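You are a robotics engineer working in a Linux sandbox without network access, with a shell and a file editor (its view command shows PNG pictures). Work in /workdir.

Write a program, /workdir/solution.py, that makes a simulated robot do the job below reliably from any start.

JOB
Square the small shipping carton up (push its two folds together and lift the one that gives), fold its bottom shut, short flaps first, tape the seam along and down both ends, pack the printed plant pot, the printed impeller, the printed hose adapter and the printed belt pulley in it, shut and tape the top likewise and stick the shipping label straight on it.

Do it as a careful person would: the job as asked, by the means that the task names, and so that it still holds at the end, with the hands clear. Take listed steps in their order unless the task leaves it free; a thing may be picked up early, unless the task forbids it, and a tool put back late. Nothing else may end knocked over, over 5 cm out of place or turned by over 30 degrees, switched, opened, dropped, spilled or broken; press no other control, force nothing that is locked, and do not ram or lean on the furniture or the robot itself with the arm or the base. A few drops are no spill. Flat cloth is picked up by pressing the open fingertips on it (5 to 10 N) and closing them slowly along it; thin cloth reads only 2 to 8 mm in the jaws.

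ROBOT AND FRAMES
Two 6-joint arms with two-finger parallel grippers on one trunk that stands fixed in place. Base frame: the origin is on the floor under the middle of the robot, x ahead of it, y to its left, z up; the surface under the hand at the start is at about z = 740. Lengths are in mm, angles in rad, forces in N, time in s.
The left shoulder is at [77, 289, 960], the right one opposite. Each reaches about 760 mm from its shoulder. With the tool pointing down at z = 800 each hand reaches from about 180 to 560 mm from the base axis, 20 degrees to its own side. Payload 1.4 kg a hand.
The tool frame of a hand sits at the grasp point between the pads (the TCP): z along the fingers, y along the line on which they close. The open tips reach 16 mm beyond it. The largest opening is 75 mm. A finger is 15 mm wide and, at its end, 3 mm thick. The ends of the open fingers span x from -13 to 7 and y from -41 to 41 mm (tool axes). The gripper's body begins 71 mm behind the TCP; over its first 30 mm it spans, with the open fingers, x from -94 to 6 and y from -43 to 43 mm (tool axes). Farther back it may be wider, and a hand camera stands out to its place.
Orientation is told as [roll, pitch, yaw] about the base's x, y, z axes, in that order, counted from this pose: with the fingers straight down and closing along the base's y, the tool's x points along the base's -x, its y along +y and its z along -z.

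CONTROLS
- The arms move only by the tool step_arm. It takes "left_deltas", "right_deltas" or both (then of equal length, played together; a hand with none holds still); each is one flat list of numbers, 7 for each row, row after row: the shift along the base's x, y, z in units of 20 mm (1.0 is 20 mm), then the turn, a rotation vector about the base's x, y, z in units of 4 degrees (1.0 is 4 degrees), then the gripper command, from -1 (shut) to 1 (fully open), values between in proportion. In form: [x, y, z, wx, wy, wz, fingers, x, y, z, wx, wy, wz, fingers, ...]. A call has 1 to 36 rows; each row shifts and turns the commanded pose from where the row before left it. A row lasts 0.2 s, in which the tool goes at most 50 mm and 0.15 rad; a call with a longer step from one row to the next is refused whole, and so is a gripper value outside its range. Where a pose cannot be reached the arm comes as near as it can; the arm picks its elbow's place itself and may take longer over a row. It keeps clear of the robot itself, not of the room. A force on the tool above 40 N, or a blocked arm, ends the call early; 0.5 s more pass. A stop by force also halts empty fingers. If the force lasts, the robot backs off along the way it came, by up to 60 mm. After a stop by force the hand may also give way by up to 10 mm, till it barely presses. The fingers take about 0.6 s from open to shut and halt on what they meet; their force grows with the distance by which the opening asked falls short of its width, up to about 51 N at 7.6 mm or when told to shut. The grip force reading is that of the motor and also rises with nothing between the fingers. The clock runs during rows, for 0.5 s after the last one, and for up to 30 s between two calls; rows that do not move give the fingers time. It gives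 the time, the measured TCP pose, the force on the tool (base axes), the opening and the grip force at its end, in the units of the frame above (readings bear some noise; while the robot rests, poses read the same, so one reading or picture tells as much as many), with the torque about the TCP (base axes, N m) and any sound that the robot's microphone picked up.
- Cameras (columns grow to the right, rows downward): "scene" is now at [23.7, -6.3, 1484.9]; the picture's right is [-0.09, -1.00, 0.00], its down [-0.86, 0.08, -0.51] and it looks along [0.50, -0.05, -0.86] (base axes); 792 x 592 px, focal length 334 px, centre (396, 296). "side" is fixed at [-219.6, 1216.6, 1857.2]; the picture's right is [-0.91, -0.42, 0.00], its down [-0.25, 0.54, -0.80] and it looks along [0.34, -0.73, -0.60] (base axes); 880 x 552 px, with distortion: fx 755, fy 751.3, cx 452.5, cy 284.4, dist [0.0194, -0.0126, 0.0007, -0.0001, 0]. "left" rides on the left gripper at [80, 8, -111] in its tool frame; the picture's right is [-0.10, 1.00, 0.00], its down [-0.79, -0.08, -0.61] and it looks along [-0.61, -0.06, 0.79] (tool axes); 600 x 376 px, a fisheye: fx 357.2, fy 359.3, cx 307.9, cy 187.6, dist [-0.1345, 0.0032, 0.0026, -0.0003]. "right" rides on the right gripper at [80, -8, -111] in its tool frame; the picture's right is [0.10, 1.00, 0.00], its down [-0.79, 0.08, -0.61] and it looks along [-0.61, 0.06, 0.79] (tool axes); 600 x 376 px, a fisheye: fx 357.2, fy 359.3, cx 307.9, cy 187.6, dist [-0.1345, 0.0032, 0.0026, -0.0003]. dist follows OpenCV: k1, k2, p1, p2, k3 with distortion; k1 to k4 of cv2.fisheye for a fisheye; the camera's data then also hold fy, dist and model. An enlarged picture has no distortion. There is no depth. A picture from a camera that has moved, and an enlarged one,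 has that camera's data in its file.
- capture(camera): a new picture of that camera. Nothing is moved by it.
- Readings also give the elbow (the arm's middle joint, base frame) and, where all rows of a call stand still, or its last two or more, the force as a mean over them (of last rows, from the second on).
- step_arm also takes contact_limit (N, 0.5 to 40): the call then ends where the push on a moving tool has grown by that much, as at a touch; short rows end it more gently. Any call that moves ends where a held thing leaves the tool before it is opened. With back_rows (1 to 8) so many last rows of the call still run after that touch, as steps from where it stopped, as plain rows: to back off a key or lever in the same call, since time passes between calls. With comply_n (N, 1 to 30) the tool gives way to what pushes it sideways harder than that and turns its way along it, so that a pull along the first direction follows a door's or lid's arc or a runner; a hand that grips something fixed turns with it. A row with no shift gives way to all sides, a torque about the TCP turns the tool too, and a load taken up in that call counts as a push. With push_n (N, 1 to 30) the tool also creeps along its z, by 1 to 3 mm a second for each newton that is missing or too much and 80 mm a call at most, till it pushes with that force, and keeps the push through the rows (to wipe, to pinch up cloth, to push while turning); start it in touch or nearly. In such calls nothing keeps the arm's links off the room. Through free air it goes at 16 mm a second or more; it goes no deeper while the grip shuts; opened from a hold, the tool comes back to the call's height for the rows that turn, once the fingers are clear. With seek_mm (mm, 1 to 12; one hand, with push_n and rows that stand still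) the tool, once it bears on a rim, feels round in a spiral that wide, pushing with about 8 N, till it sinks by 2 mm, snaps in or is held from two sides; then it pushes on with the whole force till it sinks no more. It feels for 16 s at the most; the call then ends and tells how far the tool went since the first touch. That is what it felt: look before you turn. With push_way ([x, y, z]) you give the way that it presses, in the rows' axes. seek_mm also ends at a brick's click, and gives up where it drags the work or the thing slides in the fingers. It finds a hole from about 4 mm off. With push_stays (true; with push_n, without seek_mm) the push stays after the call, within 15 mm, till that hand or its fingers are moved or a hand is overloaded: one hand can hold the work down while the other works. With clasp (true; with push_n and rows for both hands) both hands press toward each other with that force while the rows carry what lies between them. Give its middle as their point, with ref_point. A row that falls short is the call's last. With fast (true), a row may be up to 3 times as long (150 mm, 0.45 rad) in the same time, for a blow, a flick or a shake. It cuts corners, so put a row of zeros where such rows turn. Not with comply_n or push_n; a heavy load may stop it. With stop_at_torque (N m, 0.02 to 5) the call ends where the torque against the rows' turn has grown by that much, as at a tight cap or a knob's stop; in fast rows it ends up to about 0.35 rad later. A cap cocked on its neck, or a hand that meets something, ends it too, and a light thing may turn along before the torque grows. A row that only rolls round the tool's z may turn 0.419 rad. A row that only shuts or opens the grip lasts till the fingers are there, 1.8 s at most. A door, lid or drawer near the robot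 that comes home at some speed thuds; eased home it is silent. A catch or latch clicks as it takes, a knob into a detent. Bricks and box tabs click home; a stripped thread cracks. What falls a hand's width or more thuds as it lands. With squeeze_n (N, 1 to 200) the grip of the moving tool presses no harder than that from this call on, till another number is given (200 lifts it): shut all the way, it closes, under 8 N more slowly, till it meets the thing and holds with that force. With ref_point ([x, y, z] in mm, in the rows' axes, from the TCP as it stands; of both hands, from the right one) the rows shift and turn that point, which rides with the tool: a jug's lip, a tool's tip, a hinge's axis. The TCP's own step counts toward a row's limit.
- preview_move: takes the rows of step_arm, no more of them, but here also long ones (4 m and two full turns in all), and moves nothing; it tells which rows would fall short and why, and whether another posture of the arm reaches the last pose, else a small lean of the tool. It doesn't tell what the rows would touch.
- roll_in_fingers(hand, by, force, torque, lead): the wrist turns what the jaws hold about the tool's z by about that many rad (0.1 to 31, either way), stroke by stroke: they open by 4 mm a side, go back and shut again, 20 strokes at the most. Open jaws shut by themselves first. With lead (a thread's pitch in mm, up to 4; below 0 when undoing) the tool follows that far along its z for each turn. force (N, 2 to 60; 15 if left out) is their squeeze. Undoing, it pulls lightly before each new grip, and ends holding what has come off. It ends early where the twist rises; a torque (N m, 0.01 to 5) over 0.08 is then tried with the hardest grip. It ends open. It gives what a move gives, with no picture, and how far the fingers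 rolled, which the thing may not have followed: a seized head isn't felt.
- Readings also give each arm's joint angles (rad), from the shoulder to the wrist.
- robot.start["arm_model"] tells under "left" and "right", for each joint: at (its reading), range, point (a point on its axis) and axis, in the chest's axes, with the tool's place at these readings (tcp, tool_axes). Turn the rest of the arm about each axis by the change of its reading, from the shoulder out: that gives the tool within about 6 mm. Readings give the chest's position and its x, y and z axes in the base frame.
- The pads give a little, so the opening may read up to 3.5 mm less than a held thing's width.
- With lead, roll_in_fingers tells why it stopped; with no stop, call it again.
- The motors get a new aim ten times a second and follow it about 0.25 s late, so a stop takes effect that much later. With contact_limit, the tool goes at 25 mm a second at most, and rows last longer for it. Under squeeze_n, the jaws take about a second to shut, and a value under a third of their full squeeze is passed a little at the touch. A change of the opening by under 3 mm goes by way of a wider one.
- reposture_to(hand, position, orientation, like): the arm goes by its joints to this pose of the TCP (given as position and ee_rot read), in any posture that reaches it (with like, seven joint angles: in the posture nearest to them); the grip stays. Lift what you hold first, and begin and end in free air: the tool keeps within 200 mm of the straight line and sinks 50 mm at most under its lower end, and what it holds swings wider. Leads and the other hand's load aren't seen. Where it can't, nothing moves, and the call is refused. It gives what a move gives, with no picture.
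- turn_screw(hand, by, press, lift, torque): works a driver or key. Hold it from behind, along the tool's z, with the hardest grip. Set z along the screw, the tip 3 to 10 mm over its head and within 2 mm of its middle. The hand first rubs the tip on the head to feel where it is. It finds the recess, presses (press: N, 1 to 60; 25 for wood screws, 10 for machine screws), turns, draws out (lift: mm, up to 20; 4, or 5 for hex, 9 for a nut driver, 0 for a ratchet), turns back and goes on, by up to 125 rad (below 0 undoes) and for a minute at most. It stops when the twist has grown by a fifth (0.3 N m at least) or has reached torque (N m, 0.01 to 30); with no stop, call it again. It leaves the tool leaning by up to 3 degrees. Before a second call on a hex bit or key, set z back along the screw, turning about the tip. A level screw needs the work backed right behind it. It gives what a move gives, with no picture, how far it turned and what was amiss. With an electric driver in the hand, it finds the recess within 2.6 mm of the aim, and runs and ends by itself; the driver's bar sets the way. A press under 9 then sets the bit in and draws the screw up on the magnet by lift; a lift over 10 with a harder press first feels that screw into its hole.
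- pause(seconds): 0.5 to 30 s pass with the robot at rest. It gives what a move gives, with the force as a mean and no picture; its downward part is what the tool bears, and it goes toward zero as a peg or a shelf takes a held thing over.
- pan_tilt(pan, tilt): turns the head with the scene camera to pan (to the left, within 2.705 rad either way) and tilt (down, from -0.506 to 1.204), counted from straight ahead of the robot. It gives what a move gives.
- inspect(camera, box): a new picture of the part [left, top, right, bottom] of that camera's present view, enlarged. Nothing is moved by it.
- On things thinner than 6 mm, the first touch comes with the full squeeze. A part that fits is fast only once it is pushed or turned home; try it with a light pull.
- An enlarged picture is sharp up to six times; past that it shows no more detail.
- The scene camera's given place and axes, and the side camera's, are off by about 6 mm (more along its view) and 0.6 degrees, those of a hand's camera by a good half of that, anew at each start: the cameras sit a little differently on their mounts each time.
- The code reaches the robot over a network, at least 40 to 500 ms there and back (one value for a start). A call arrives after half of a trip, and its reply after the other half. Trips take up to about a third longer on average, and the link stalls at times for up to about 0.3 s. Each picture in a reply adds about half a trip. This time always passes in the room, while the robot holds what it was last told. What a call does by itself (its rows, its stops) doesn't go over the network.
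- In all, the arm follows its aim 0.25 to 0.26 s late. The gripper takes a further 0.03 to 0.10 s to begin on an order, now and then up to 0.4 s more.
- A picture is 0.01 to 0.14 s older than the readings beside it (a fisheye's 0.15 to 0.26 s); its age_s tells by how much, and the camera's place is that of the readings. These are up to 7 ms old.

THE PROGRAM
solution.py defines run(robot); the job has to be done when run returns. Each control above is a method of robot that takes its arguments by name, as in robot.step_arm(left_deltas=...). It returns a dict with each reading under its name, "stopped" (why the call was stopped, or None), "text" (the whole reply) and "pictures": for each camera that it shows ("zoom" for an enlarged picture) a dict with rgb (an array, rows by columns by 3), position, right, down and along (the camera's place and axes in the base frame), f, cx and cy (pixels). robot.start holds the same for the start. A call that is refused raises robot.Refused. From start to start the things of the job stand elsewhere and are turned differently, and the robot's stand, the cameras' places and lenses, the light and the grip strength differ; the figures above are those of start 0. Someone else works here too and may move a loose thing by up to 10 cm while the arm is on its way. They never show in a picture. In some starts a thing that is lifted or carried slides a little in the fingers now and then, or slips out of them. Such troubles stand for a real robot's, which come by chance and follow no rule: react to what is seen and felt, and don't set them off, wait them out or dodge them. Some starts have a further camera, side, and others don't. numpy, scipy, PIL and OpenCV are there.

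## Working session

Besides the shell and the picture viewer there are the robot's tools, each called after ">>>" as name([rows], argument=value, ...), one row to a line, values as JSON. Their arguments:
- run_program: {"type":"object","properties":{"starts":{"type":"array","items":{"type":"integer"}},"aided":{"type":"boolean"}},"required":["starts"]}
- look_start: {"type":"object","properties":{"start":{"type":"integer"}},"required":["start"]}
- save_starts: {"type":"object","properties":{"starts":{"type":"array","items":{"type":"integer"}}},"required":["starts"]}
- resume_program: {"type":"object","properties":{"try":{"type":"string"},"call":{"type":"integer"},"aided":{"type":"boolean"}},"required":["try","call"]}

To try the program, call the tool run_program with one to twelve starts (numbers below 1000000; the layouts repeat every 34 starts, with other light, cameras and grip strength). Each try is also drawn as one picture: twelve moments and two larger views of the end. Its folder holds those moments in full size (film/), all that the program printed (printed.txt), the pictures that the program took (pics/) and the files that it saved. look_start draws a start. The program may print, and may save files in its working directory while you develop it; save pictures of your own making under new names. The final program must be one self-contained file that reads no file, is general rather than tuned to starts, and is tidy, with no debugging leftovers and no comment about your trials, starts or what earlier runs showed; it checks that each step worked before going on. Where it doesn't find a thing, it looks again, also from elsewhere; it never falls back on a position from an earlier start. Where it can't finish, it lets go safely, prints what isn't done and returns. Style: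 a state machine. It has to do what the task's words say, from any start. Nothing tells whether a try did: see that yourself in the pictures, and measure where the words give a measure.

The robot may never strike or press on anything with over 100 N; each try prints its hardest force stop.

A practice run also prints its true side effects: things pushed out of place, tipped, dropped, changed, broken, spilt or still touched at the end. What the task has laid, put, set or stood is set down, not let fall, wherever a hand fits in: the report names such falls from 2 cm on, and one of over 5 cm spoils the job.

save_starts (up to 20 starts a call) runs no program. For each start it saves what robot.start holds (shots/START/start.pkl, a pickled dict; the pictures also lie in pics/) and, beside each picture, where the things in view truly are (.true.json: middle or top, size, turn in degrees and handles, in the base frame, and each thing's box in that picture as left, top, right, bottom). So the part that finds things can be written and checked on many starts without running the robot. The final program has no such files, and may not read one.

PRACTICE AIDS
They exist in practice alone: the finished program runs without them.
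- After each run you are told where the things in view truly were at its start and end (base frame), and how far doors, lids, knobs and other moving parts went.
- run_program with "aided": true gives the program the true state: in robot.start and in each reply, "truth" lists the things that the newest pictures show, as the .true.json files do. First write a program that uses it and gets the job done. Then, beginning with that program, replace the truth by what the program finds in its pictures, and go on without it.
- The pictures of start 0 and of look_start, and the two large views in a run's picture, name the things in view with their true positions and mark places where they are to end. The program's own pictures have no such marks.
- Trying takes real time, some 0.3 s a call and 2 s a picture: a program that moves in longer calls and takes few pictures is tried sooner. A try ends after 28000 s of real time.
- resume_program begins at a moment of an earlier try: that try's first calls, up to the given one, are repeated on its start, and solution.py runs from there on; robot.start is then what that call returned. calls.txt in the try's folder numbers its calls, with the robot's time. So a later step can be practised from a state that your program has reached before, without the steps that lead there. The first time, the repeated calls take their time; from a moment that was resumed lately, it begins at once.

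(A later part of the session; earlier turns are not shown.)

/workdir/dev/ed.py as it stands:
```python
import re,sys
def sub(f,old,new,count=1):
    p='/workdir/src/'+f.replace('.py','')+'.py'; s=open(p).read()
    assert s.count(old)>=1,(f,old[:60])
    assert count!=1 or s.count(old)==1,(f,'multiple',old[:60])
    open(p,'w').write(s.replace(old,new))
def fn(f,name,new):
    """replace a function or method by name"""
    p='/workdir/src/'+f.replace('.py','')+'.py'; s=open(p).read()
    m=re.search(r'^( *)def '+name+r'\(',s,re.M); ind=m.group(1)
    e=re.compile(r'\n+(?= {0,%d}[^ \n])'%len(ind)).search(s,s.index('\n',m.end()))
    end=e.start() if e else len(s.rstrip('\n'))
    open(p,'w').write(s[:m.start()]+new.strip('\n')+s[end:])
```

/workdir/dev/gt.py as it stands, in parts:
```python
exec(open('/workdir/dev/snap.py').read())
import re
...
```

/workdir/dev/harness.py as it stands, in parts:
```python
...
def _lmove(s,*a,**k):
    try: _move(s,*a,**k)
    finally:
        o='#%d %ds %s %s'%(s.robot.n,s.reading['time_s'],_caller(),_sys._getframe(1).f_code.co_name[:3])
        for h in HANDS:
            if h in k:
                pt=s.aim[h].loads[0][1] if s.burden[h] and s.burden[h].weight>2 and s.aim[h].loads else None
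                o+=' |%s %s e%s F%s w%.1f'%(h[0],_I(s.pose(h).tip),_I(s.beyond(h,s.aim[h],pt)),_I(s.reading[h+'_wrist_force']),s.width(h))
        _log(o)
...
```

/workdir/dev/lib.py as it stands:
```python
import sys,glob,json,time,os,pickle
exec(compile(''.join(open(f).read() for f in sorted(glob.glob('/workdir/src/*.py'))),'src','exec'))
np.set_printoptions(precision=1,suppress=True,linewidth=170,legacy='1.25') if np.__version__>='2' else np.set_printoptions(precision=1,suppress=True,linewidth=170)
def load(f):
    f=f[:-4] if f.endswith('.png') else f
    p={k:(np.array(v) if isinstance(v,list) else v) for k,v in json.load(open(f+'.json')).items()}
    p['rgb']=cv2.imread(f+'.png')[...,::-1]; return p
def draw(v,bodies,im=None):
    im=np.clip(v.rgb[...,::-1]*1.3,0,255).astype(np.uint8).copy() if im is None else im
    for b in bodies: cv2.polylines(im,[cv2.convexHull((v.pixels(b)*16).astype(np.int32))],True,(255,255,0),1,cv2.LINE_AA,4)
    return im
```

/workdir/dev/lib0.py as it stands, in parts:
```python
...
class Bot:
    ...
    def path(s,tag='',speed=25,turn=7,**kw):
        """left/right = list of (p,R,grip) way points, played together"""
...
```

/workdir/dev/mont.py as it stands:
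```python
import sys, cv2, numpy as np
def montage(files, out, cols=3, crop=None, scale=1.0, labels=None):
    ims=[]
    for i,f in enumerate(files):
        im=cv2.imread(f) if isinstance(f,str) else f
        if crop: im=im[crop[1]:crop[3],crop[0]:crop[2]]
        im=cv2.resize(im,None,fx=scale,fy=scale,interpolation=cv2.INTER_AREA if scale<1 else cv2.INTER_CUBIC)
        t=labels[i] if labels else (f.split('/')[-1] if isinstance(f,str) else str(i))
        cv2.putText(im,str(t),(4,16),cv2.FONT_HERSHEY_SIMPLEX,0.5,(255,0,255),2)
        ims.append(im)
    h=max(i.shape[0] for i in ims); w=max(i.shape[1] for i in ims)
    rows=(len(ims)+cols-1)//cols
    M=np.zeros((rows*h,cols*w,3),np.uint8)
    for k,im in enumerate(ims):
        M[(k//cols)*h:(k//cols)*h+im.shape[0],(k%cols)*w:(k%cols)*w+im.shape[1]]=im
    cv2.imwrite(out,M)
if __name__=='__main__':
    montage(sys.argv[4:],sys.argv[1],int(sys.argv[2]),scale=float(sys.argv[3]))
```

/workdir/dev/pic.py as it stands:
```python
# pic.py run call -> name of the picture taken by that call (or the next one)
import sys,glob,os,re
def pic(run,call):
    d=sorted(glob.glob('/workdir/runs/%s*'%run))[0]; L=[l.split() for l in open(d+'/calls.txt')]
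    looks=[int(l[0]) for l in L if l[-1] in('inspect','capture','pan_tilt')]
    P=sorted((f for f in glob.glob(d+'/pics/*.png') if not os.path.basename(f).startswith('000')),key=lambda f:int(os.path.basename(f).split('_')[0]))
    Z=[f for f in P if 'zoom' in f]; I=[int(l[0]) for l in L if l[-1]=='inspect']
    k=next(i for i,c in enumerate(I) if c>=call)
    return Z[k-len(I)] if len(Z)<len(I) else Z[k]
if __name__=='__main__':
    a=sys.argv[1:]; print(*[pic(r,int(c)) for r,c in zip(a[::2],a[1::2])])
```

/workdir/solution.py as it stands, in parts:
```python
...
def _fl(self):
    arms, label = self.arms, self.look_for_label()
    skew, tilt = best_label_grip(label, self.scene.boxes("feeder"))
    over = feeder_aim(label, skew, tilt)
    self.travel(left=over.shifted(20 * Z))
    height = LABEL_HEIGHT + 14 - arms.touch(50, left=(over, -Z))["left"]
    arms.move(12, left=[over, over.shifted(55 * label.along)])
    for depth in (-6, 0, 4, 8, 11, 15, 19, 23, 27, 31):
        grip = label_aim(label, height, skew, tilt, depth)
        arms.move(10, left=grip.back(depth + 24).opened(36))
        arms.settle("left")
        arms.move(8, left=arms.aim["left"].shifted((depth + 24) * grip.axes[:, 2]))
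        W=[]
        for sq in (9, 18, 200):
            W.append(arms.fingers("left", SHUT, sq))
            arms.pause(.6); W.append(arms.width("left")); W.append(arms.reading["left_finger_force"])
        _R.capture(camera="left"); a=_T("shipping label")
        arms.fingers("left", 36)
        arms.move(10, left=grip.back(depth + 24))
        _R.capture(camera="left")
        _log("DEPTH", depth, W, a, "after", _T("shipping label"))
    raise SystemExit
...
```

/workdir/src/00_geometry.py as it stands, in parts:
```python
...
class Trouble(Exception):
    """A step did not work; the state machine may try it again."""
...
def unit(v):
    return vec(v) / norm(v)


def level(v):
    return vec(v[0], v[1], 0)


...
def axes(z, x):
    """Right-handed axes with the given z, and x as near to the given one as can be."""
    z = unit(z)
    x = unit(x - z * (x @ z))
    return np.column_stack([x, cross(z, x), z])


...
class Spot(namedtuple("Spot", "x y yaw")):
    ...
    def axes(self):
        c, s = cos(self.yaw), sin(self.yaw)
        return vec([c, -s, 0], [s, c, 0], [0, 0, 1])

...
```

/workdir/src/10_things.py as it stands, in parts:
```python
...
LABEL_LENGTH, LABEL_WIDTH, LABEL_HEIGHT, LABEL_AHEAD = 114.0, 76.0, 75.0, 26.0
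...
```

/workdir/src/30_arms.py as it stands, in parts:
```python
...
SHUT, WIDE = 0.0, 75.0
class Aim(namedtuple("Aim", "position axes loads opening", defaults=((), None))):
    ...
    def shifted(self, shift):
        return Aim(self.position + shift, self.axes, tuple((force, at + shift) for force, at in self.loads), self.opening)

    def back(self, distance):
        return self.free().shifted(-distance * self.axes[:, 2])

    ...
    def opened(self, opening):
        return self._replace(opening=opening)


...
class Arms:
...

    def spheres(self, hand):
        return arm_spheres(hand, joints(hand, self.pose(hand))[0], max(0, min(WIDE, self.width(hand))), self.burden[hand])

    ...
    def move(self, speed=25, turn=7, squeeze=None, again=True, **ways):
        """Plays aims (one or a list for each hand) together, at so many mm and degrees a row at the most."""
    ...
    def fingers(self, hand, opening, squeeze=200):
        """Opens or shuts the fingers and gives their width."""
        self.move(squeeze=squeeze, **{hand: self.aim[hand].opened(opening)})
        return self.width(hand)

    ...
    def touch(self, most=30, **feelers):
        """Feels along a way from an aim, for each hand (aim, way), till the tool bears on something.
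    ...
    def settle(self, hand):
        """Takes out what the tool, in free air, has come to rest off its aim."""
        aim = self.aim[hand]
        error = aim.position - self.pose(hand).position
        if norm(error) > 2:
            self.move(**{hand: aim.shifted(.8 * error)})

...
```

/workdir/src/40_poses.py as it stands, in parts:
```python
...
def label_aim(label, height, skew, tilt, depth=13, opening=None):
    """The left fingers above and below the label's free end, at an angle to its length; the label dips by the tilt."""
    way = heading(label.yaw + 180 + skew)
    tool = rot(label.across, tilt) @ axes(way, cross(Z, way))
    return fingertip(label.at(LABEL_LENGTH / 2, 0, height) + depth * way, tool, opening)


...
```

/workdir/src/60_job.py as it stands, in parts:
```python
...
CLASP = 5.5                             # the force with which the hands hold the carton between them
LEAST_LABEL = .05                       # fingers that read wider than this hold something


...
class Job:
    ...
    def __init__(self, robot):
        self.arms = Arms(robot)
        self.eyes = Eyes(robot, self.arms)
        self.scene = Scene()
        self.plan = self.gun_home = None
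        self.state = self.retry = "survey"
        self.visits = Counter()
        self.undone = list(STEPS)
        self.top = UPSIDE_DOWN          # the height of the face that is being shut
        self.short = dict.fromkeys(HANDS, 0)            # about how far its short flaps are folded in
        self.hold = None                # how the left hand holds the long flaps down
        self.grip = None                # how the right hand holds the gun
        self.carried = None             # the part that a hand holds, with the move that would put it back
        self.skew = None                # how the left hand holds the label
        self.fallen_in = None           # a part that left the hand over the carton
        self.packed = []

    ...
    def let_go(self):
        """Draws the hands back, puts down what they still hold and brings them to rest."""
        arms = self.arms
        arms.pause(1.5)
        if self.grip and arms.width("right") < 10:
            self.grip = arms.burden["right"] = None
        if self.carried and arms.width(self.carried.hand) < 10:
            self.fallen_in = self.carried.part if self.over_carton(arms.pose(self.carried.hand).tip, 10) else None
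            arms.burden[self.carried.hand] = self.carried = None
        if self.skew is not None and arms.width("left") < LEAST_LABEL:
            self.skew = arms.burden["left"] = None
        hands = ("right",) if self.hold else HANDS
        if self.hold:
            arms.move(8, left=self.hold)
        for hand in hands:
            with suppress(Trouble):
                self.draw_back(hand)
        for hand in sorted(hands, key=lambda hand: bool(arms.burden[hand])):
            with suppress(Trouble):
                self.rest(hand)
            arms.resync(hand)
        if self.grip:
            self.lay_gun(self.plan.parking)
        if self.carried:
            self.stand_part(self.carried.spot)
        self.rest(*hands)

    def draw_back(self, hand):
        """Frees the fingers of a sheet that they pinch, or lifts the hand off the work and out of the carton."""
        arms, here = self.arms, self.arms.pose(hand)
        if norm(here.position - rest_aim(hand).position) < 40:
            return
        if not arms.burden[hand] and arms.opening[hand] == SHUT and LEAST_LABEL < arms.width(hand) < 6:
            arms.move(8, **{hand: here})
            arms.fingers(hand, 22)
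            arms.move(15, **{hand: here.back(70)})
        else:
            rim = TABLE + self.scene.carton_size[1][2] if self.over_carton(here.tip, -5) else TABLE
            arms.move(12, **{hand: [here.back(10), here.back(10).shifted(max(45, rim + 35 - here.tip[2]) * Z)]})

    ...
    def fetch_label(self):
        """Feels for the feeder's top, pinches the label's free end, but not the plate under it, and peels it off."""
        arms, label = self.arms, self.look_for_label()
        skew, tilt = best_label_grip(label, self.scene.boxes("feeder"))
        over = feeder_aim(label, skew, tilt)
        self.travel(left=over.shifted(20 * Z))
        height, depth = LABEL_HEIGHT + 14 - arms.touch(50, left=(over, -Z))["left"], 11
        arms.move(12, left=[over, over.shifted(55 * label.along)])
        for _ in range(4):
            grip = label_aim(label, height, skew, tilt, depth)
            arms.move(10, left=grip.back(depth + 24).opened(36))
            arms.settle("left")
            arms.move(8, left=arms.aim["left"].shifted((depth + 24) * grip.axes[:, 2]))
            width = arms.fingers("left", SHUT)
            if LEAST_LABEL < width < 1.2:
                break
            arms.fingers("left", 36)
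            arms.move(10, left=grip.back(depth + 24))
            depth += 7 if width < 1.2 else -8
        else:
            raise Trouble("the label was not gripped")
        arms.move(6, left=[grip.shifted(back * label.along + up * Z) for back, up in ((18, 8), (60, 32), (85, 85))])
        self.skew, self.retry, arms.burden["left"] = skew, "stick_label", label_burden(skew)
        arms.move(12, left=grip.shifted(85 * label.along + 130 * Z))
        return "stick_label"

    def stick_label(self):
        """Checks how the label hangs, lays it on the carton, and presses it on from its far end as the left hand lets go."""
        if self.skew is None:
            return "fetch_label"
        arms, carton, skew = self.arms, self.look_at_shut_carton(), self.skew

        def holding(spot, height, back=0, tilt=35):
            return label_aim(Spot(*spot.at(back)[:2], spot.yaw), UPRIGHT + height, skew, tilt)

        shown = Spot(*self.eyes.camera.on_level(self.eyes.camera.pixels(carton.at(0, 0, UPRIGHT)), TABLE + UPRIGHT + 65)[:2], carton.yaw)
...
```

```bash
cd /workdir && grep -A1 "DEPTH\|EXC\|^##" runs/125_start63/log.txt | grep -v "^#[0-9]\|^--" | cut -c1-250; grep "fin" runs/125_start63/log.txt | head -16 | cut -c1-120
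```

```text
DEPTH -6 [0.0, 0.0, 10.5, 0.0, 0.0, 11.2, 0.0, 0.0, 10.9] 600,269,815 y-28.0 t0 after 600,269,815 y-28.0 t0
DEPTH 0 [0.0, 0.0, 10.9, 0.0, 0.0, 10.6, 0.0, 0.0, 10.3] 600,269,815 y-28.0 t0 after 600,269,815 y-28.0 t0
DEPTH 4 [0.0, 0.0, 11.0, 0.0, 0.0, 10.6, 0.0, 0.0, 10.5] 600,269,815 y-28.0 t0 after 600,269,815 y-28.0 t0
DEPTH 8 [0.0, 0.0, 10.6, 0.0, 0.0, 10.8, 0.0, 0.0, 11.2] 600,269,815 y-28.0 t0 after 600,269,815 y-28.0 t0
DEPTH 11 [0.3, 0.0, 19.2, 0.0, 0.0, 19.9, 0.0, 0.0, 19.8] 600,270,820 y-28.0 t2 after 600,270,815 y-28.0 t0
DEPTH 15 [0.3, 0.3, 21.2, 0.3, 0.3, 21.3, 0.3, 0.3, 21.2] 600,271,821 y-26.0 t2 after 589,259,814 y-28.0 t1
DEPTH 19 [0.0, 0.0, 42.9, 0.0, 0.0, 42.9, 0.0, 0.0, 43.3] 589,259,814 y-28.0 t1 after 589,259,814 y-28.0 t1
DEPTH 23 [0.0, 0.0, 0.1, 0.0, 0.0, 0.1, 0.0, 0.0, 0.1] 589,259,813 y-28.0 t1 after 589,259,814 y-28.0 t1
DEPTH 27 [0.0, 0.0, 42.9, 0.0, 0.0, 43.4, 0.0, 0.0, 43.4] 589,259,813 y-28.0 t1 after 580,236,795 y-28.0 t74
DEPTH 31 [0.0, 0.0, 11.4, 0.0, 0.0, 10.6, 0.0, 0.0, 10.3] 581,237,794 y-28.0 t74 after 580,235,794 y-28.0 t73
== stopped
   > find_label #556 600,269,-119 | 600,269,815 y-28.0 t0
#567 1125s _fl:-1497 fin |l 568,214,810 e2,0,7 F-2,0,1 w0.0
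#569 1127s _fl:-1497 fin |l 568,214,810 e2,0,7 F-1,2,1 w0.0
#571 1129s _fl:-1497 fin |l 568,214,810 e2,0,7 F-1,1,0 w0.0
#574 1131s _fl:-1494 fin |l 568,213,810 e2,-1,7 F0,0,0 w36.0
#580 1138s _fl:-1497 fin |l 574,218,815 e3,-1,6 F1,-1,1 w0.0
#582 1140s _fl:-1497 fin |l 574,218,815 e3,-1,6 F1,-1,-1 w0.0
#584 1142s _fl:-1497 fin |l 574,218,815 e3,-1,6 F0,0,0 w0.0
#587 1144s _fl:-1494 fin |l 574,218,815 e4,-1,6 F1,-2,0 w36.0
#593 1151s _fl:-1497 fin |l 576,221,817 e4,1,7 F1,0,0 w0.0
#595 1153s _fl:-1497 fin |l 576,221,817 e4,1,7 F0,-1,0 w0.0
#597 1155s _fl:-1497 fin |l 576,221,817 e4,1,7 F0,-1,1 w0.0
#600 1157s _fl:-1494 fin |l 576,221,817 e3,1,7 F-1,2,1 w36.0
#606 1164s _fl:-1497 fin |l 578,223,818 e3,-1,7 F1,-1,0 w0.0
#608 1166s _fl:-1497 fin |l 578,223,818 e3,-1,7 F1,-1,1 w0.0
#610 1168s _fl:-1497 fin |l 578,223,818 e3,-1,7 F0,-1,1 w0.0
```

```bash
cd /workdir && grep -n "LEAST_LABEL" src/*.py; sed -n '/^class Arms/,/    def move/p' src/30_arms.py; cat > /tmp/e.py <<'EOF'
import sys
sys.path.insert(0,'/workdir/dev')
from ed import *
sub('60_job', '''        height, depth = LABEL_HEIGHT + 14 - arms.touch(50, left=(over, -Z))["left"], 11
        arms.move(12, left=[over, over.shifted(55 * label.along)])
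        for _ in range(4):
            grip = label_aim(label, height, skew, tilt, depth)
            arms.move(10, left=grip.back(depth + 24).opened(36))
            arms.settle("left")
            arms.move(8, left=arms.aim["left"].shifted((depth + 24) * grip.axes[:, 2]))
            width = arms.fingers("left", SHUT)
            if LEAST_LABEL < width < 1.2:
                break
            arms.fingers("left", 36)
            arms.move(10, left=grip.back(depth + 24))
            depth += 7 if width < 1.2 else -8
        else:
            raise Trouble("the label was not gripped")
        arms.move(6, left=[grip.shifted(back * label.along + up * Z) for back, up in ((18, 8), (60, 32), (85, 85))])
''', '''        height = LABEL_HEIGHT + 14 - arms.touch(50, left=(over, -Z))["left"]
        arms.move(12, left=[over, over.shifted(55 * label.along)])
        self.empty_grip = arms.grip_force("left")
        grip = self.pinch_label(label_aim(label, height, skew, tilt, 14))
        arms.move(6, left=[grip.shifted(back * label.along + up * Z) for back, up in ((18, 8), (60, 32), (85, 85))])
''')
sub('60_job', '''    def stick_label(self):
''', '''    def pinch_label(self, grip):
        """Pinches farther in where that misses the label, and farther out where it takes the plate too. Gives the grip that holds."""
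        arms, inward = self.arms, unit(level(grip.axes[:, 2]))
        arms.move(10, left=grip.back(38).opened(36))
        arms.settle("left")
        step = 38 * grip.axes[:, 2]
        for _ in range(5):
            arms.move(8, left=arms.aim["left"].shifted(step))
            thick = arms.fingers("left", SHUT) > 1.2
            if self.holds_label() and not thick:
                return grip
            arms.fingers("left", 36)
            step = (-9 if thick else 10) * inward
            grip = grip.shifted(step)
        arms.move(10, left=grip.back(60))
        raise Trouble("the label was not gripped")

    def holds_label(self):
        """The label is so thin that it may show only in the force of the fingers."""
        return self.arms.width("left") > .05 or abs(self.arms.grip_force("left") - self.empty_grip) > 4

    def stick_label(self):
''')
sub('60_job', '''if self.skew is not None and arms.width("left") < LEAST_LABEL:''', '''if self.skew is not None and not self.holds_label():''')
sub('60_job', '''LEAST_LABEL < arms.width(hand) < 6''', '''1 < arms.width(hand) < 6''')
sub('60_job', '''LEAST_LABEL = .05                       # fingers that read wider than this hold something
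''', '')
sub('60_job', '''        self.fallen_in = None ''', '''        self.empty_grip = None          # the force of its shut fingers with nothing between them
        self.fallen_in = None ''')
sub('30_arms', '''    def spheres(self, hand):
''', '''    def grip_force(self, hand):
        return float(self.reading[hand + "_finger_force"])

    def spheres(self, hand):
''')
EOF
python3 /tmp/e.py; sed -i "s/ F%s w%.1f'%(h\[0\],_I(s.pose(h).tip),_I(s.beyond(h,s.aim\[h\],pt)),_I(s.reading\[h+'_wrist_force'\]),s.width(h))/ F%s w%.1f'%(h[0],_I(s.pose(h).tip),_I(s.beyond(h,s.aim[h],pt)),_I(s.reading[h+'_wrist_force']),s.width(h))+(' g%.0f'%s.grip_force(h) if s.width(h)<1 and 'label' in _caller()+_sys._getframe(1).f_code.co_name or 'labe' in _caller() else '')/" dev/harness.py; ./mk none "_MOST=2+job.visits['recover',job.top]
_pl=Job.pinch_label
Job.pinch_label=lambda s,g:_pl(s,g.shifted(-13*unit(level(g.axes[:,2]))))"
```

```text
src/60_job.py:8:LEAST_LABEL = .05                       # fingers that read wider than this hold something
src/60_job.py:91:        if self.skew is not None and arms.width("left") < LEAST_LABEL:
src/60_job.py:114:        if not arms.burden[hand] and arms.opening[hand] == SHUT and LEAST_LABEL < arms.width(hand) < 6:
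src/60_job.py:889:            if LEAST_LABEL < width < 1.2:
class Arms:
    """Moves the two arms and keeps track of what they were last told."""

    def __init__(self, robot):
        self.robot = robot
        self.reading = robot.start
        self.burden = dict.fromkeys(HANDS)
        self.opening = {hand: self.width(hand) for hand in HANDS}
        self.aim = {hand: self.pose(hand) for hand in HANDS}
        self.command = dict(self.aim)
        self.sounds = []

    def pose(self, hand):
        return Aim(vec(self.reading[hand + "_position"]), Rotation.from_euler("xyz", self.reading[hand + "_ee_rot"]).as_matrix() @ DOWN)

    def width(self, hand):
        return float(self.reading[hand + "_gripper_width"])

    def spheres(self, hand):
        return arm_spheres(hand, joints(hand, self.pose(hand))[0], max(0, min(WIDE, self.width(hand))), self.burden[hand])

    def room_for(self, hand, aim):
        """How far an arm at an aim keeps from the other one as that was last told, which is what the robot goes by."""
        other = OTHER[hand]
        return separation(arm_spheres(hand, joints(hand, aim)[0]), arm_spheres(other, joints(other, self.command[other])[0], self.opening[other]))

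    def note(self, reply):
        self.reading = reply
        self.sounds += [line for line in reply["text"].splitlines() if line.startswith("heard")]

    def heard(self, sound):
        return any(sound in line for line in self.sounds)

    def pause(self, seconds):
        self.note(self.robot.pause(seconds=seconds))

    def move(self, speed=25, turn=7, squeeze=None, again=True, **ways):
15:46:26
```

>>> resume_program(try="123_start63", call=555, aided=true)

```text
start 63: the program ran to its end; ended at 1200 s after 49 calls; force stops 0; side effects: none; picture: runs/126_start63/film.png
truly, at the start (base frame, mm): small shipping carton middle [408.0, 20.0, 742.0], turned -96.0 degrees; printed plant pot middle [310.0, 241.0, 764.0], turned 17.0 degrees; small shipping carton inside top [363.0, 24.0, 818.0], turned -96.0 degrees; printed impeller middle [427.0, 212.0, 753.0], turned 54.0 degrees; printed hose adapter middle [334.0, -298.0, 759.0], turned -17.0 degrees; printed belt pulley middle [320.0, -457.0, 751.0], turned 52.0 degrees; shipping label middle [600.0, 269.0, 815.0], turned -28.0 degrees; small shipping carton back bottom flap middle [304.0, -120.0, 751.0], turned to 0.0 degrees (shut 90.0, open 0.0); cooling duct middle [355.0, 482.0, 750.0], turned -90.0 degrees; steel thumb nut middle [350.0, 600.0, 749.0], turned -90.0 degrees; small shipping carton back wall middle [392.0, -130.0, 751.0], turned to 178.0 degrees (shut 90.0, open 0.0); silicone heater cover middle [440.0, 470.0, 751.0], turned -90.0 degrees; small shipping carton back top flap middle [481.0, -139.0, 751.0], turned to 0.0 degrees (shut 90.0, open 0.0); small shipping carton front bottom flap middle [319.0, 29.0, 742.0], turned to 0.0 degrees (shut 90.0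, open 0.0); clogged nozzle middle [520.0, 484.0, 764.0], turned -90.0 degrees; new nozzle middle [520.0, 436.0, 764.0], turned -90.0 degrees
truly, at the end (base frame, mm): small shipping carton middle [497.0, -12.0, 792.0], turned -35.0 degrees; shipping label middle [437.0, -88.0, 845.0], turned -123.0 degrees; small shipping carton back top flap middle [432.0, -108.0, 843.0], turned to 90.3 degrees (shut 90.0, open 0.0); small shipping carton right top flap middle [514.0, -118.0, 839.0], turned to 90.0 degrees (shut 90.0, open 0.0)
truly, parts that move: small shipping carton back bottom flap turns from 90 (shut) to 0 (open) degrees: 0 at the start, 0 to 0 on the way, 0 at the end; small shipping carton back wall turns from 90 (shut) to 0 (open) degrees: 178 at the start, 90.5 to 178 on the way, 90.5 at the end; small shipping carton back top flap turns from 90 (shut) to 0 (open) degrees: 0 at the start, 0 to 90.4 on the way, 90.3 at the end; small shipping carton front bottom flap turns from 90 (shut) to 0 (open) degrees: 0 at the start, 0 to 0 on the way, 0 at the end; small shipping carton right top flap turns from 90 (shut) to 0 (open) degrees: 90.8 at the start, 90 to 90.8 on the way, 90 at the end; small shipping carton front top flap turns from 90 (shut) to 0 (open) degrees: 90.3 at the start, 90.2 to 90.3 on the way, 90.2 at the end; small shipping carton left top flap turns from 90 (shut) to 0 (open) degrees: 93.1 at the start, 93.1 to 93.1 on the way, 93.1 at the end; small shipping carton left wall turns from 90 (shut) to 0 (open) degrees: 89.5 at the start, 89.5 to 89.5 on the way, 89.5 at the end
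```

```bash
cd /workdir && cut -c1-170 runs/126_start63/log.txt | grep -v " tou " | tail -48
```

```text
resumed /workdir/runs/125_start63/snap_555_fetch_label.pkl 0.0 fetch_label
== fetch_label call 555
   > find_label #556 600,269,-119 | 600,269,815 y-28.0 t0
#557 1111s fetch_labe:880 tra |l 593,256,859 e2,3,6 F-1,-1,1 w0.0 g43
#564 1120s fetch_labe:882 fet |l 568,206,840 e4,1,7 F-2,3,0 w0.0 g43
#565 1121s pinch_labe:893 pin |l 553,193,830 e3,1,8 F-5,7,2 w36.0 g0
#566 1122s pinch_labe:894 set |l 552,193,824 e5,1,7 F2,-3,1 w36.0 g0
#567 1124s pinch_labe:897 pin |l 573,219,815 e3,-1,11 F-8,6,4 w36.0 g0
#568 1125s pinch_labe:898 fin |l 573,218,813 e3,-2,10 F0,-1,0 w0.0 g43
#569 1126s pinch_labe:901 fin |l 573,218,813 e3,-2,10 F-1,0,1 w36.0 g0
#570 1127s pinch_labe:897 pin |l 579,226,814 e3,-1,10 F4,-4,-1 w36.0 g0
#571 1128s pinch_labe:898 fin |l 580,227,820 e4,-1,16 F2,-1,2 w0.0 g55
#572 1133s fetch_labe:885 fet |l 540,157,893 e2,3,-2 F0,2,-2 w0.0 g55
#573 1134s fetch_labe:887 fet |l 540,156,937 e2,3,-3 F-7,10,-1 w0.0 g55
== stick_label call 573
   > fit_carton #574 454,-76,145 [] q0.99 | C 497,-12,792 y-35.0 t90 bt=90 bw=90 ft=90 lt=93 lw=89 rt=90 rw=89
#575 1142s stick_labe:921 tra |l 375,-44,940 e2,1,7 F0,-1,1 w0.0 g55
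   > fit_carton #576 449,-73,145 [] q0.82 | C 497,-12,792 y-35.0 t90 bt=90 bw=90 ft=90 lt=93 lw=89 rt=90 rw=89
   > fit_carton #576 449,-73,145 [] q0.82 | C 497,-12,792 y-35.0 t90 bt=90 bw=90 ft=90 lt=93 lw=89 rt=90 rw=89
   > refine_label #577 [419.7 -68.1 147.7] from [410.1 -68.3 145.3] | 415,-67,919 y-122.0 t23 C 497,-12,792 y-35.0 t90 bt=90 bw=90 ft=90 lt=93 lw=89 rt=90 rw=89
#578 1145s stick_labe:929 sti |l 398,-65,952 e1,2,4 F-1,1,-1 w0.0 g54
#579 1149s stick_labe:930 sti |l 399,-68,874 e2,-1,7 F0,-2,2 w0.0 g55
   > refine_label #580 [434.7 -86.6 147.1] from [443.8 -90.8 145.3] | 440,-90,859 y-123.0 t7 C 497,-12,792 y-35.0 t90 bt=90 bw=90 ft=90 lt=93 lw=89 rt=90 rw=89
#581 1153s stick_labe:934 tra |r 465,-108,892 e-2,0,4 F5,0,2 w0.0 g43
#584 1158s smooth:968 smo |r 466,-108,850 e-1,-1,-1 F-7,-1,7 w0.0
#585 1159s stick_labe:936 fin |l 399,-68,874 e2,-1,7 F0,-1,-1 w8.1 g0
#586 1165s stick_labe:937 sti |l 358,-38,953 e2,0,2 F3,-3,1 w8.1 g0
#587 1169s stick_labe:938 tra |l 398,301,1223 e5,1,3 F0,-2,-2 w8.1 g0
#588 1172s stick_labe:939 sti |r 464,-108,885 e-3,0,-1 F10,2,2 w0.0 g43
== smooth_label call 588
#589 1176s smooth_lab:948 tra |r 392,-296,1221 e-2,4,1 F1,0,2 w0.0
   > fit_carton #590 455,-76,145 [] q0.79 | C 498,-12,792 y-35.0 t90 bt=90 rt=90
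   > fit_carton #590 455,-76,145 [] q0.79 | C 498,-12,792 y-35.0 t90 bt=90 rt=90
   > refine_label #591 [434.1 -87.2 147.4] from [444.7 -91.3 145.3] | 437,-88,845 y-123.0 t0 C 498,-12,792 y-35.0 t90 bt=90 rt=90
#592 1180s smooth_lab:953 tra |r 432,-87,890 e-3,0,7 F1,-1,2 w0.0
#593 1181s smooth_lab:955 smo |r 432,-87,886 e-2,0,8 F4,0,2 w0.0 g43
#596 1186s smooth:968 smo |r 432,-87,850 e-2,0,-1 F-7,-3,4 w0.0
#597 1188s smooth_lab:957 smo |r 431,-87,885 e-3,0,-1 F-1,0,-1 w0.0 g43
#598 1189s smooth_lab:955 smo |r 400,-67,881 e-2,-1,3 F6,1,0 w0.0 g43
#601 1194s smooth:968 smo |r 399,-66,851 e-3,1,0 F2,0,5 w0.0
#602 1196s smooth_lab:957 smo |r 398,-66,886 e-4,1,0 F-1,-1,-3 w0.0 g43
#603 1199s smooth_lab:958 tra |r 391,-297,1223 e-3,3,3 F-2,-3,-6 w0.0
   > refine_label #604 [434.  -87.2 147.6] from [444.7 -91.3 145.3] | 437,-88,845 y-123.0 t0 C 497,-12,792 y-35.0 t90 bt=90 rt=90
##  The job is done.
== end done
```

```bash
cd /workdir && ./mk smooth_label "_MOST=2+job.visits['recover',job.top]
_pl=Job.pinch_label
Job.pinch_label=lambda s,g:_pl(s,g.shifted(20*unit(level(g.axes[:,2]))))"
```

```text
15:49:33
```

>>> resume_program(try="123_start63", call=555, aided=true)

```text
start 63: the program ran to its end; ended at 1174 s after 35 calls; force stops 0; side effects: none; picture: runs/127_start63/film.png
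truly, at the start (base frame, mm): small shipping carton middle [408.0, 20.0, 742.0], turned -96.0 degrees; printed plant pot middle [310.0, 241.0, 764.0], turned 17.0 degrees; small shipping carton inside top [363.0, 24.0, 818.0], turned -96.0 degrees; printed impeller middle [427.0, 212.0, 753.0], turned 54.0 degrees; printed hose adapter middle [334.0, -298.0, 759.0], turned -17.0 degrees; printed belt pulley middle [320.0, -457.0, 751.0], turned 52.0 degrees; shipping label middle [600.0, 269.0, 815.0], turned -28.0 degrees; small shipping carton back bottom flap middle [304.0, -120.0, 751.0], turned to 0.0 degrees (shut 90.0, open 0.0); cooling duct middle [355.0, 482.0, 750.0], turned -90.0 degrees; steel thumb nut middle [350.0, 600.0, 749.0], turned -90.0 degrees; small shipping carton back wall middle [392.0, -130.0, 751.0], turned to 178.0 degrees (shut 90.0, open 0.0); silicone heater cover middle [440.0, 470.0, 751.0], turned -90.0 degrees; small shipping carton back top flap middle [481.0, -139.0, 751.0], turned to 0.0 degrees (shut 90.0, open 0.0); small shipping carton front bottom flap middle [319.0, 29.0, 742.0], turned to 0.0 degrees (shut 90.0, open 0.0); clogged nozzle middle [520.0, 484.0, 764.0], turned -90.0 degrees; new nozzle middle [520.0, 436.0, 764.0], turned -90.0 degrees
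truly, at the end (base frame, mm): small shipping carton middle [497.0, -12.0, 792.0], turned -35.0 degrees; shipping label middle [431.0, -90.0, 845.0], turned -122.0 degrees; small shipping carton back top flap middle [432.0, -108.0, 843.0], turned to 90.3 degrees (shut 90.0, open 0.0); small shipping carton right top flap middle [514.0, -118.0, 839.0], turned to 90.0 degrees (shut 90.0, open 0.0); small shipping carton front top flap middle [475.0, -43.0, 843.0], turned to 90.2 degrees (shut 90.0, open 0.0); small shipping carton back wall middle [410.0, -139.0, 792.0], turned to 90.5 degrees (shut 90.0, open 0.0); small shipping carton left top flap middle [393.0, -33.0, 837.0], turned to 93.1 degrees (shut 90.0, open 0.0); small shipping carton right wall middle [545.0, -139.0, 792.0], turned to 89.5 degrees (shut 90.0, open 0.0); small shipping carton right bottom flap middle [514.0, -118.0, 746.0], turned to 90.9 degrees (shut 90.0, open 0.0); small shipping carton left wall middle [361.0, -12.0, 792.0], turned to 89.5 degrees (shut 90.0, open 0.0); leaflet middle [721.0, -44.0, 873.0], turned -82.0 degrees; red tape gun middle [597.0, -383.0, 769.0], turned 6.0 degrees
truly, parts that move: small shipping carton back bottom flap turns from 90 (shut) to 0 (open) degrees: 0 at the start, 0 to 0 on the way, 0 at the end; small shipping carton back wall turns from 90 (shut) to 0 (open) degrees: 178 at the start, 90.5 to 178 on the way, 90.5 at the end; small shipping carton back top flap turns from 90 (shut) to 0 (open) degrees: 0 at the start, 0 to 90.4 on the way, 90.3 at the end; small shipping carton front bottom flap turns from 90 (shut) to 0 (open) degrees: 0 at the start, 0 to 0 on the way, 0 at the end; small shipping carton right top flap turns from 90 (shut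) to 0 (open) degrees: 90.8 at the start, 90 to 90.8 on the way, 90 at the end; small shipping carton front top flap turns from 90 (shut) to 0 (open) degrees: 90.3 at the start, 90.2 to 90.3 on the way, 90.2 at the end; small shipping carton left top flap turns from 90 (shut) to 0 (open) degrees: 93.1 at the start, 93.1 to 93.1 on the way, 93.1 at the end; small shipping carton left wall turns from 90 (shut) to 0 (open) degrees: 89.5 at the start, 89.5 to 89.5 on the way, 89.5 at the end
```

```bash
cd /workdir && cut -c1-140 runs/127_start63/log.txt | grep -v " tou " | tail -28; ./lf 123 start35 | cut -c1-170 | head -50; python3 dev/top.py 123_start35
```

```text
#565 1121s pinch_labe:894 set |l 572,218,824 e1,-1,9 F0,0,1 w36.0 g0
#566 1122s pinch_labe:897 pin |l 595,246,813 e2,-1,11 F-1,0,2 w36.0 g0
#567 1124s pinch_labe:898 fin |l 593,246,809 e1,-1,7 F0,-1,1 w5.4 g56
#568 1125s pinch_labe:901 fin |l 596,246,809 e3,-1,7 F1,1,0 w36.6 g0
#569 1126s pinch_labe:897 pin |l 591,241,808 e4,2,6 F4,-2,0 w36.6 g0
#570 1127s pinch_labe:898 fin |l 590,241,810 e3,1,8 F-1,1,0 w4.2 g56
#571 1127s pinch_labe:901 fin |l 590,242,811 e3,2,9 F0,1,0 w36.3 g0
#572 1129s pinch_labe:897 pin |l 585,235,808 e4,3,6 F-8,9,2 w36.3 g0
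#573 1130s pinch_labe:898 fin |l 586,235,815 e5,3,13 F0,1,3 w0.3 g54
#574 1135s fetch_labe:885 fet |l 546,159,897 e3,2,2 F-2,3,0 w0.3 g54
#575 1136s fetch_labe:887 fet |l 544,158,940 e1,2,0 F0,1,-2 w0.3 g54
== stick_label call 575
   > fit_carton #576 454,-76,145 [] q0.99 | C 497,-12,792 y-35.0 t90 bt=90 bw=90 ft=90 lt=93 lw=89 rt=90 rw=89
#577 1143s stick_labe:921 tra |l 377,-42,941 e4,2,8 F4,-3,-1 w0.3 g54
   > fit_carton #578 450,-74,145 [] q0.83 | C 497,-12,792 y-35.0 t90 bt=90 bw=90 ft=90 lt=93 lw=89 rt=90 rw=89
   > fit_carton #578 450,-74,145 [] q0.83 | C 497,-12,792 y-35.0 t90 bt=90 bw=90 ft=90 lt=93 lw=89 rt=90 rw=89
   > refine_label #579 [411.5 -49.5 150.4] from [409.9 -68.1 145.3] | 406,-49,922 y-119.0 t22 C 497,-12,792 y-35.0 t90 bt=90 bw=90 ft=90 lt=
#580 1146s stick_labe:929 sti |l 406,-82,956 e2,1,8 F-2,2,-1 w0.3 g54
#581 1150s stick_labe:930 sti |l 407,-83,875 e2,0,8 F0,0,2 w0.3 g54
   > refine_label #582 [431.4 -88.  145.1] from [443.7 -90.7 145.3] | 437,-94,865 y-123.0 t21 C 497,-12,792 y-35.0 t90 bt=90 bw=90 ft=90 lt=
#583 1154s stick_labe:934 tra |r 460,-109,892 e-3,0,4 F-10,-2,-2 w0.0 g43
#586 1160s smooth:968 smo |r 460,-110,850 e-3,0,-1 F-2,-1,5 w0.0
#587 1161s stick_labe:936 fin |l 407,-84,875 e3,0,8 F0,0,2 w8.4 g0
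#588 1167s stick_labe:937 sti |l 368,-51,952 e2,1,1 F-1,3,-2 w8.4 g0
#589 1171s stick_labe:938 tra |l 398,301,1223 e4,1,3 F1,0,1 w8.4 g0
#590 1173s stick_labe:939 sti |r 459,-110,885 e-3,0,-2 F-8,0,-3 w0.0 g43
== smooth_label call 590
== stopped
=== /workdir/runs/123_start35
== survey call 0
#1 3s survey:208 tra |l 395,300,1218 e1,0,-2 F1,0,0 |r 394,-300,1219 e0,0,-1 F1,2,0
   > find_flat #5 352,70,176 | 350,69,742 y-3.0 t0
   > find_label #8 364,294,-161 | 364,294,815 y-72.0 t0
plan 476,-110,90 416,-50,90 446,-80,139 248,-393,-100 bench 197,442,0 board 640,-12,1 mount [-1.5  0.3  6.5 -0.   0.1  0.3]
== make_room call 8
   > refine_part #11 impeller 255,311,0 from 260,305,0 | 262,307,753 y165.0 t0
   ! stopped in row 3 (left hand): the force on the tool passed its limit at 42 N (the readings are from after the stop); the commanded pose is now the measured one
##  make_room: the move ended early: stopped in row 3 (left hand): the force on the tool passed its limit at 42 N (the readings are from after the stop); the commanded po
== recover call 13
#15 49s draw_back:120 dra |l 270,295,855 e-1,5,-10 F1,-1,-2 w65.0
#16 54s let_go:101 tra |l 394,306,1207 e0,6,-13 F0,1,-2 w65.0
#18 56s let_go:101 tra |r 394,-300,1220 e0,0,0 F0,0,0
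#20 57s let_go:107 tra |l 394,300,1219 e0,0,-1 F-2,1,-2 w65.0 |r 394,-300,1220 e0,0,0 F1,0,0
== make_room call 21
   > refine_part #24 impeller 253,301,0 from 260,307,0 | 262,307,753 y165.0 t0
   ! stopped in row 5 (left hand): the force on the tool passed its limit at 52 N (the readings are from after the stop); the commanded pose is now the measured one
##  make_room: the move ended early: stopped in row 5 (left hand): the force on the tool passed its limit at 52 N (the readings are from after the stop); the commanded po
== recover call 25
#27 70s draw_back:120 dra |l 269,305,858 e-1,-2,-6 F0,-1,-1 w65.0
#28 74s let_go:101 tra |l 393,300,1210 e-1,0,-10 F1,1,-2 w65.0
#30 76s let_go:101 tra |r 394,-300,1220 e0,0,0 F0,0,0
#32 78s let_go:107 tra |l 393,300,1219 e-1,0,-1 F0,0,-1 w65.0 |r 394,-300,1220 e0,0,0 F-1,0,0
== make_room call 33
   > refine_part #36 impeller 255,311,0 from 260,305,0 | 262,307,753 y165.0 t0
   ! stopped in row 3 (left hand): the force on the tool passed its limit at 42 N (the readings are from after the stop); the commanded pose is now the measured one
##  make_room: the move ended early: stopped in row 3 (left hand): the force on the tool passed its limit at 42 N (the readings are from after the stop); the commanded po
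== recover call 38
#40 91s draw_back:120 dra |l 270,294,854 e-2,5,-11 F5,0,-3 w65.0
#41 96s let_go:101 tra |l 395,307,1208 e1,7,-12 F0,0,-3 w65.0
#43 98s let_go:101 tra |r 394,-300,1220 e0,0,0 F1,0,1
#45 100s let_go:107 tra |l 394,300,1219 e0,0,-1 F-1,1,-2 w65.0 |r 394,-300,1220 e0,0,0 F0,0,0
== make_room call 46
   > refine_part #49 impeller 255,311,0 from 260,305,0 | 262,307,753 y165.0 t0
   ! stopped in row 3 (left hand): the force on the tool passed its limit at 41 N (the readings are from after the stop); the commanded pose is now the measured one
##  make_room: the move ended early: stopped in row 3 (left hand): the force on the tool passed its limit at 41 N (the readings are from after the stop); the commanded po
== recover call 51
#53 113s draw_back:120 dra |l 272,293,855 e-2,2,-10 F0,0,-3 w65.0
#54 118s let_go:101 tra |l 393,305,1209 e0,5,-11 F-2,-1,-6 w65.0
#56 120s let_go:101 tra |r 394,-300,1220 e0,0,0 F1,0,0
#58 122s let_go:107 tra |l 394,301,1220 e0,1,0 F-1,-1,-1 w65.0 |r 394,-300,1220 e0,0,0 F1,0,-1
== make_room call 59
== stopped
```

View /workdir/runs/123_start35/pics/007_zoom.png

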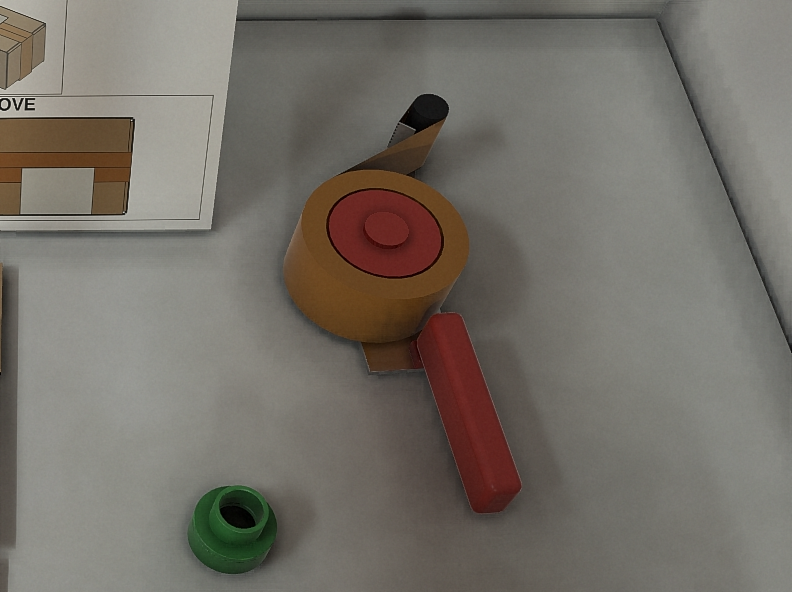

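```bash
cd /workdir && grep -n "^#1[0-9] \|^#9 " runs/123_start35/log.txt | cut -c1-150; python3 dev/mont.py view/a.png 2 1 runs/123_start35/pics/008_zoom.png $(python3 dev/pic.py 123_start35 11) runs/123_start35/pics/005_scene.png; ls runs/123_start35/film | head -20; sed -n 1,106p src/50_plan.py
```

```text
9:#9 41s reach_roun:249 tra |l 266,301,813 e6,1,4 F1,0,4 w65.0
11:#12 44s reach_roun:262 rea |l 267,291,807 e14,-11,41 F-9,11,31 w64.4
13:#13 45s reach_roun:263 tou |l 271,281,815 e0,0,0 F0,1,1 w65.0
16:#15 49s draw_back:120 dra |l 270,295,855 e-1,5,-10 F1,-1,-2 w65.0
17:#16 54s let_go:101 tra |l 394,306,1207 e0,6,-13 F0,1,-2 w65.0
19:#18 56s let_go:101 tra |r 394,-300,1220 e0,0,0 F0,0,0 w0.0
00_0s.png
01_6s.png
02_41s.png
03_48s.png
04_58s.png
05_69s.png
06_78s.png
07_90s.png
08_101s.png
09_106s.png
10_119s.png
11_123s.png
# ---------------------------------------------------------------- where to work

Move = namedtuple("Move", "hand part spot tilt")
MOST_MOVES = 9                          # of parts, to make room


class Sweep:
    """The room that some poses take up, with the carton's or the gun's own, and how near they come to the arms' limits."""

    def __init__(self, poses, *clouds):
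        self.reach, spheres = 999, []
        for hand, aim, *burden in poses:
            q, spare = joints(hand, aim)
            self.reach = min(self.reach, spare)
            spheres.append(arm_spheres(hand, q, aim.opening or SHUT, *burden))
        self.spheres = np.vstack(spheres + list(clouds))

    def cost(self, obstacles, room=22, trunk_room=14):
        return shortfall(self.reach, 35) + 6 * shortfall(self.reach, 12) \
            + shortfall(clearance(self.spheres, TRUNK), trunk_room) + shortfall(clearance(self.spheres, obstacles), room)


def shortfall(value, wanted):
    return max(0, wanted - value) ** 2


def cheapest(cost, candidates):
    costs = [cost(candidate) for candidate in candidates]
    return candidates[int(np.argmin(costs))], min(costs)


def squaring_sweep(flat):
    poses = [("left", pin_aim(flat, -140, 0))] + [("right", fold_aim(flat, angle)) for angle in (30, 90, 135)]
    poses += [("right", fold_aim(flat, 0, 163)), ("right", hold_aim(flat, 5))] + [(hand, clasp_aim(hand, flat, STAND_UP, 0, 0, 20)) for hand in HANDS]
    leaning_wall = [cloud(flat, (END + rise, -TUBE, rise), (END + rise, TUBE, rise)) for rise in (25, 50, 75, 105)]
    return Sweep(poses, cloud(flat, FLAT_LOW, FLAT_HIGH), *leaning_wall)


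def dragged(*spots):
    """The room that the flat carton takes up on its way by some spots."""
    return np.vstack([cloud(a.towards(b, share), FLAT_LOW, FLAT_HIGH) for a, b in zip(spots, spots[1:]) for share in np.linspace(0, 1, 7)])


def drag_route(flat, goal, obstacles):
    """The spots by which the flat carton is slid to a goal. For a wide turn it goes by one where it has room."""
    def cost(by):
        return shortfall(clearance(dragged(flat, by, goal), obstacles), 15) + (flat.off(by)[0] + by.off(goal)[0]) / 10

    if flat.off(goal)[1] < 40:
        return [goal]
    spots = [Spot(x, y, flat.towards(goal, share).yaw) for x in range(300, 460, 25) for y in range(-120, 81, 40) for share in (.35, .6)]
    return [cheapest(cost, spots)[0], goal]


def packing_poses(carton, part):
    slot = SLOTS[part]
    return [(part.hand, slot_aim(part, carton, *stage)) for stage in ((slot.entry, 0, 200), (slot.entry, 0, 75), (slot.along, slot.across, slot.height))]


def square_on_sweep(carton):
    poses = [("left", pinch_aim(carton, top, opening=50).back(back)) for top in (UPRIGHT, UPSIDE_DOWN) for back in (0, 60)]
    for hand in HANDS:
        poses += [(hand, clasp_aim(hand, carton, quarter, share, lift, gap)) for quarter in (STAND_UP, LAY_DOWN, SET_UPRIGHT)
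                  for share, lift, gap in ((0, 0, 22), (.4, 25, 0), (1, 25, 0), (1, -3, 0), (1, 18, 24)) if share > .5 or quarter != STAND_UP]
        poses += [(hand, short_flap_aim(hand, carton, UPSIDE_DOWN, angle)) for angle in (0, 160)]
        poses += [(hand, brace_aim(hand, carton, UPRIGHT, 25))]
    nudged = Spot(*carton.at(-8, 8)[:2], carton.yaw)
    return Sweep(poses + packing_poses(carton, ADAPTER) + packing_poses(nudged, POT), cloud(carton, (-END, -TUBE, 0), (END, TUBE, 2 * FLANK)))


def taping_sweep(carton):
    poses = [(hand, slide_aim(hand, carton, UPSIDE_DOWN + 30)) for hand in HANDS]
    for top in (UPRIGHT, UPSIDE_DOWN):
        poses += [("left", pinch_aim(carton, top, 66)), ("left", straddle_aim(carton, top, 90, 80)), ("left", steady_aim(carton, top))]
        poses += [("right", roller_aim(carton, REVERSED_GRIP, along, top + up, pitch), gun_burden(REVERSED_GRIP))
                  for along, up, pitch in ((-145, -56, -15), (-135, 20, -15), (98, 7, 15), (124, -50, 52), (150, 40, 40))]
    return Sweep(poses, cloud(carton, (-END, -FLANK, 0), (END, FLANK, UPSIDE_DOWN)))


def gun_sweep(gun, grips):
    poses = [("right", gun_grip_aim(gun, grip, lift, 56)) for grip in grips for lift in (0, 70)]
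    return Sweep(poses, gun.put(GUN_SPHERES + vec(0, 0, GUN_HALF, 0)))


def best_gun_grip(spots, obstacles):
    """The plain grip that suits the gun at all of some spots."""
    return PLAIN_GRIPS[cheapest(lambda tilt: tilt + sum(gun_sweep(spot, [PLAIN_GRIPS[tilt]]).cost(obstacles) for spot in spots), list(PLAIN_GRIPS))[0]]


def part_sweep(hand, part, spot, way, tilt):
    """This takes in the line along which the hand's camera sees the part."""
    aim = part_aim(part, spot, way, tilt, opening=WIDE)
    sight = beads(aim.position + aim.axes @ vec(65, 0, -90), aim.position + aim.axes @ vec(25, 0, -35), 0, 4)
    return Sweep([(hand, aim), (hand, aim.shifted(70 * Z))], sight)


def best_grasp(hand, part, spot, tilts, obstacles):
    """The way and tilt for picking up a part, and what they cost."""
    natural = azimuth(outward(hand, spot.origin))

    def cost(choice):
        return part_sweep(hand, part, spot, heading(natural + choice[0]), choice[1]).cost(obstacles, 16, 30) + (choice[0] / 20) ** 2 + abs(choice[1] - 8) / 5

    (turn, tilt), least = cheapest(cost, [(turn, tilt) for turn in range(-105, 106, 15) for tilt in tilts])
    return heading(natural + turn), tilt, least
```

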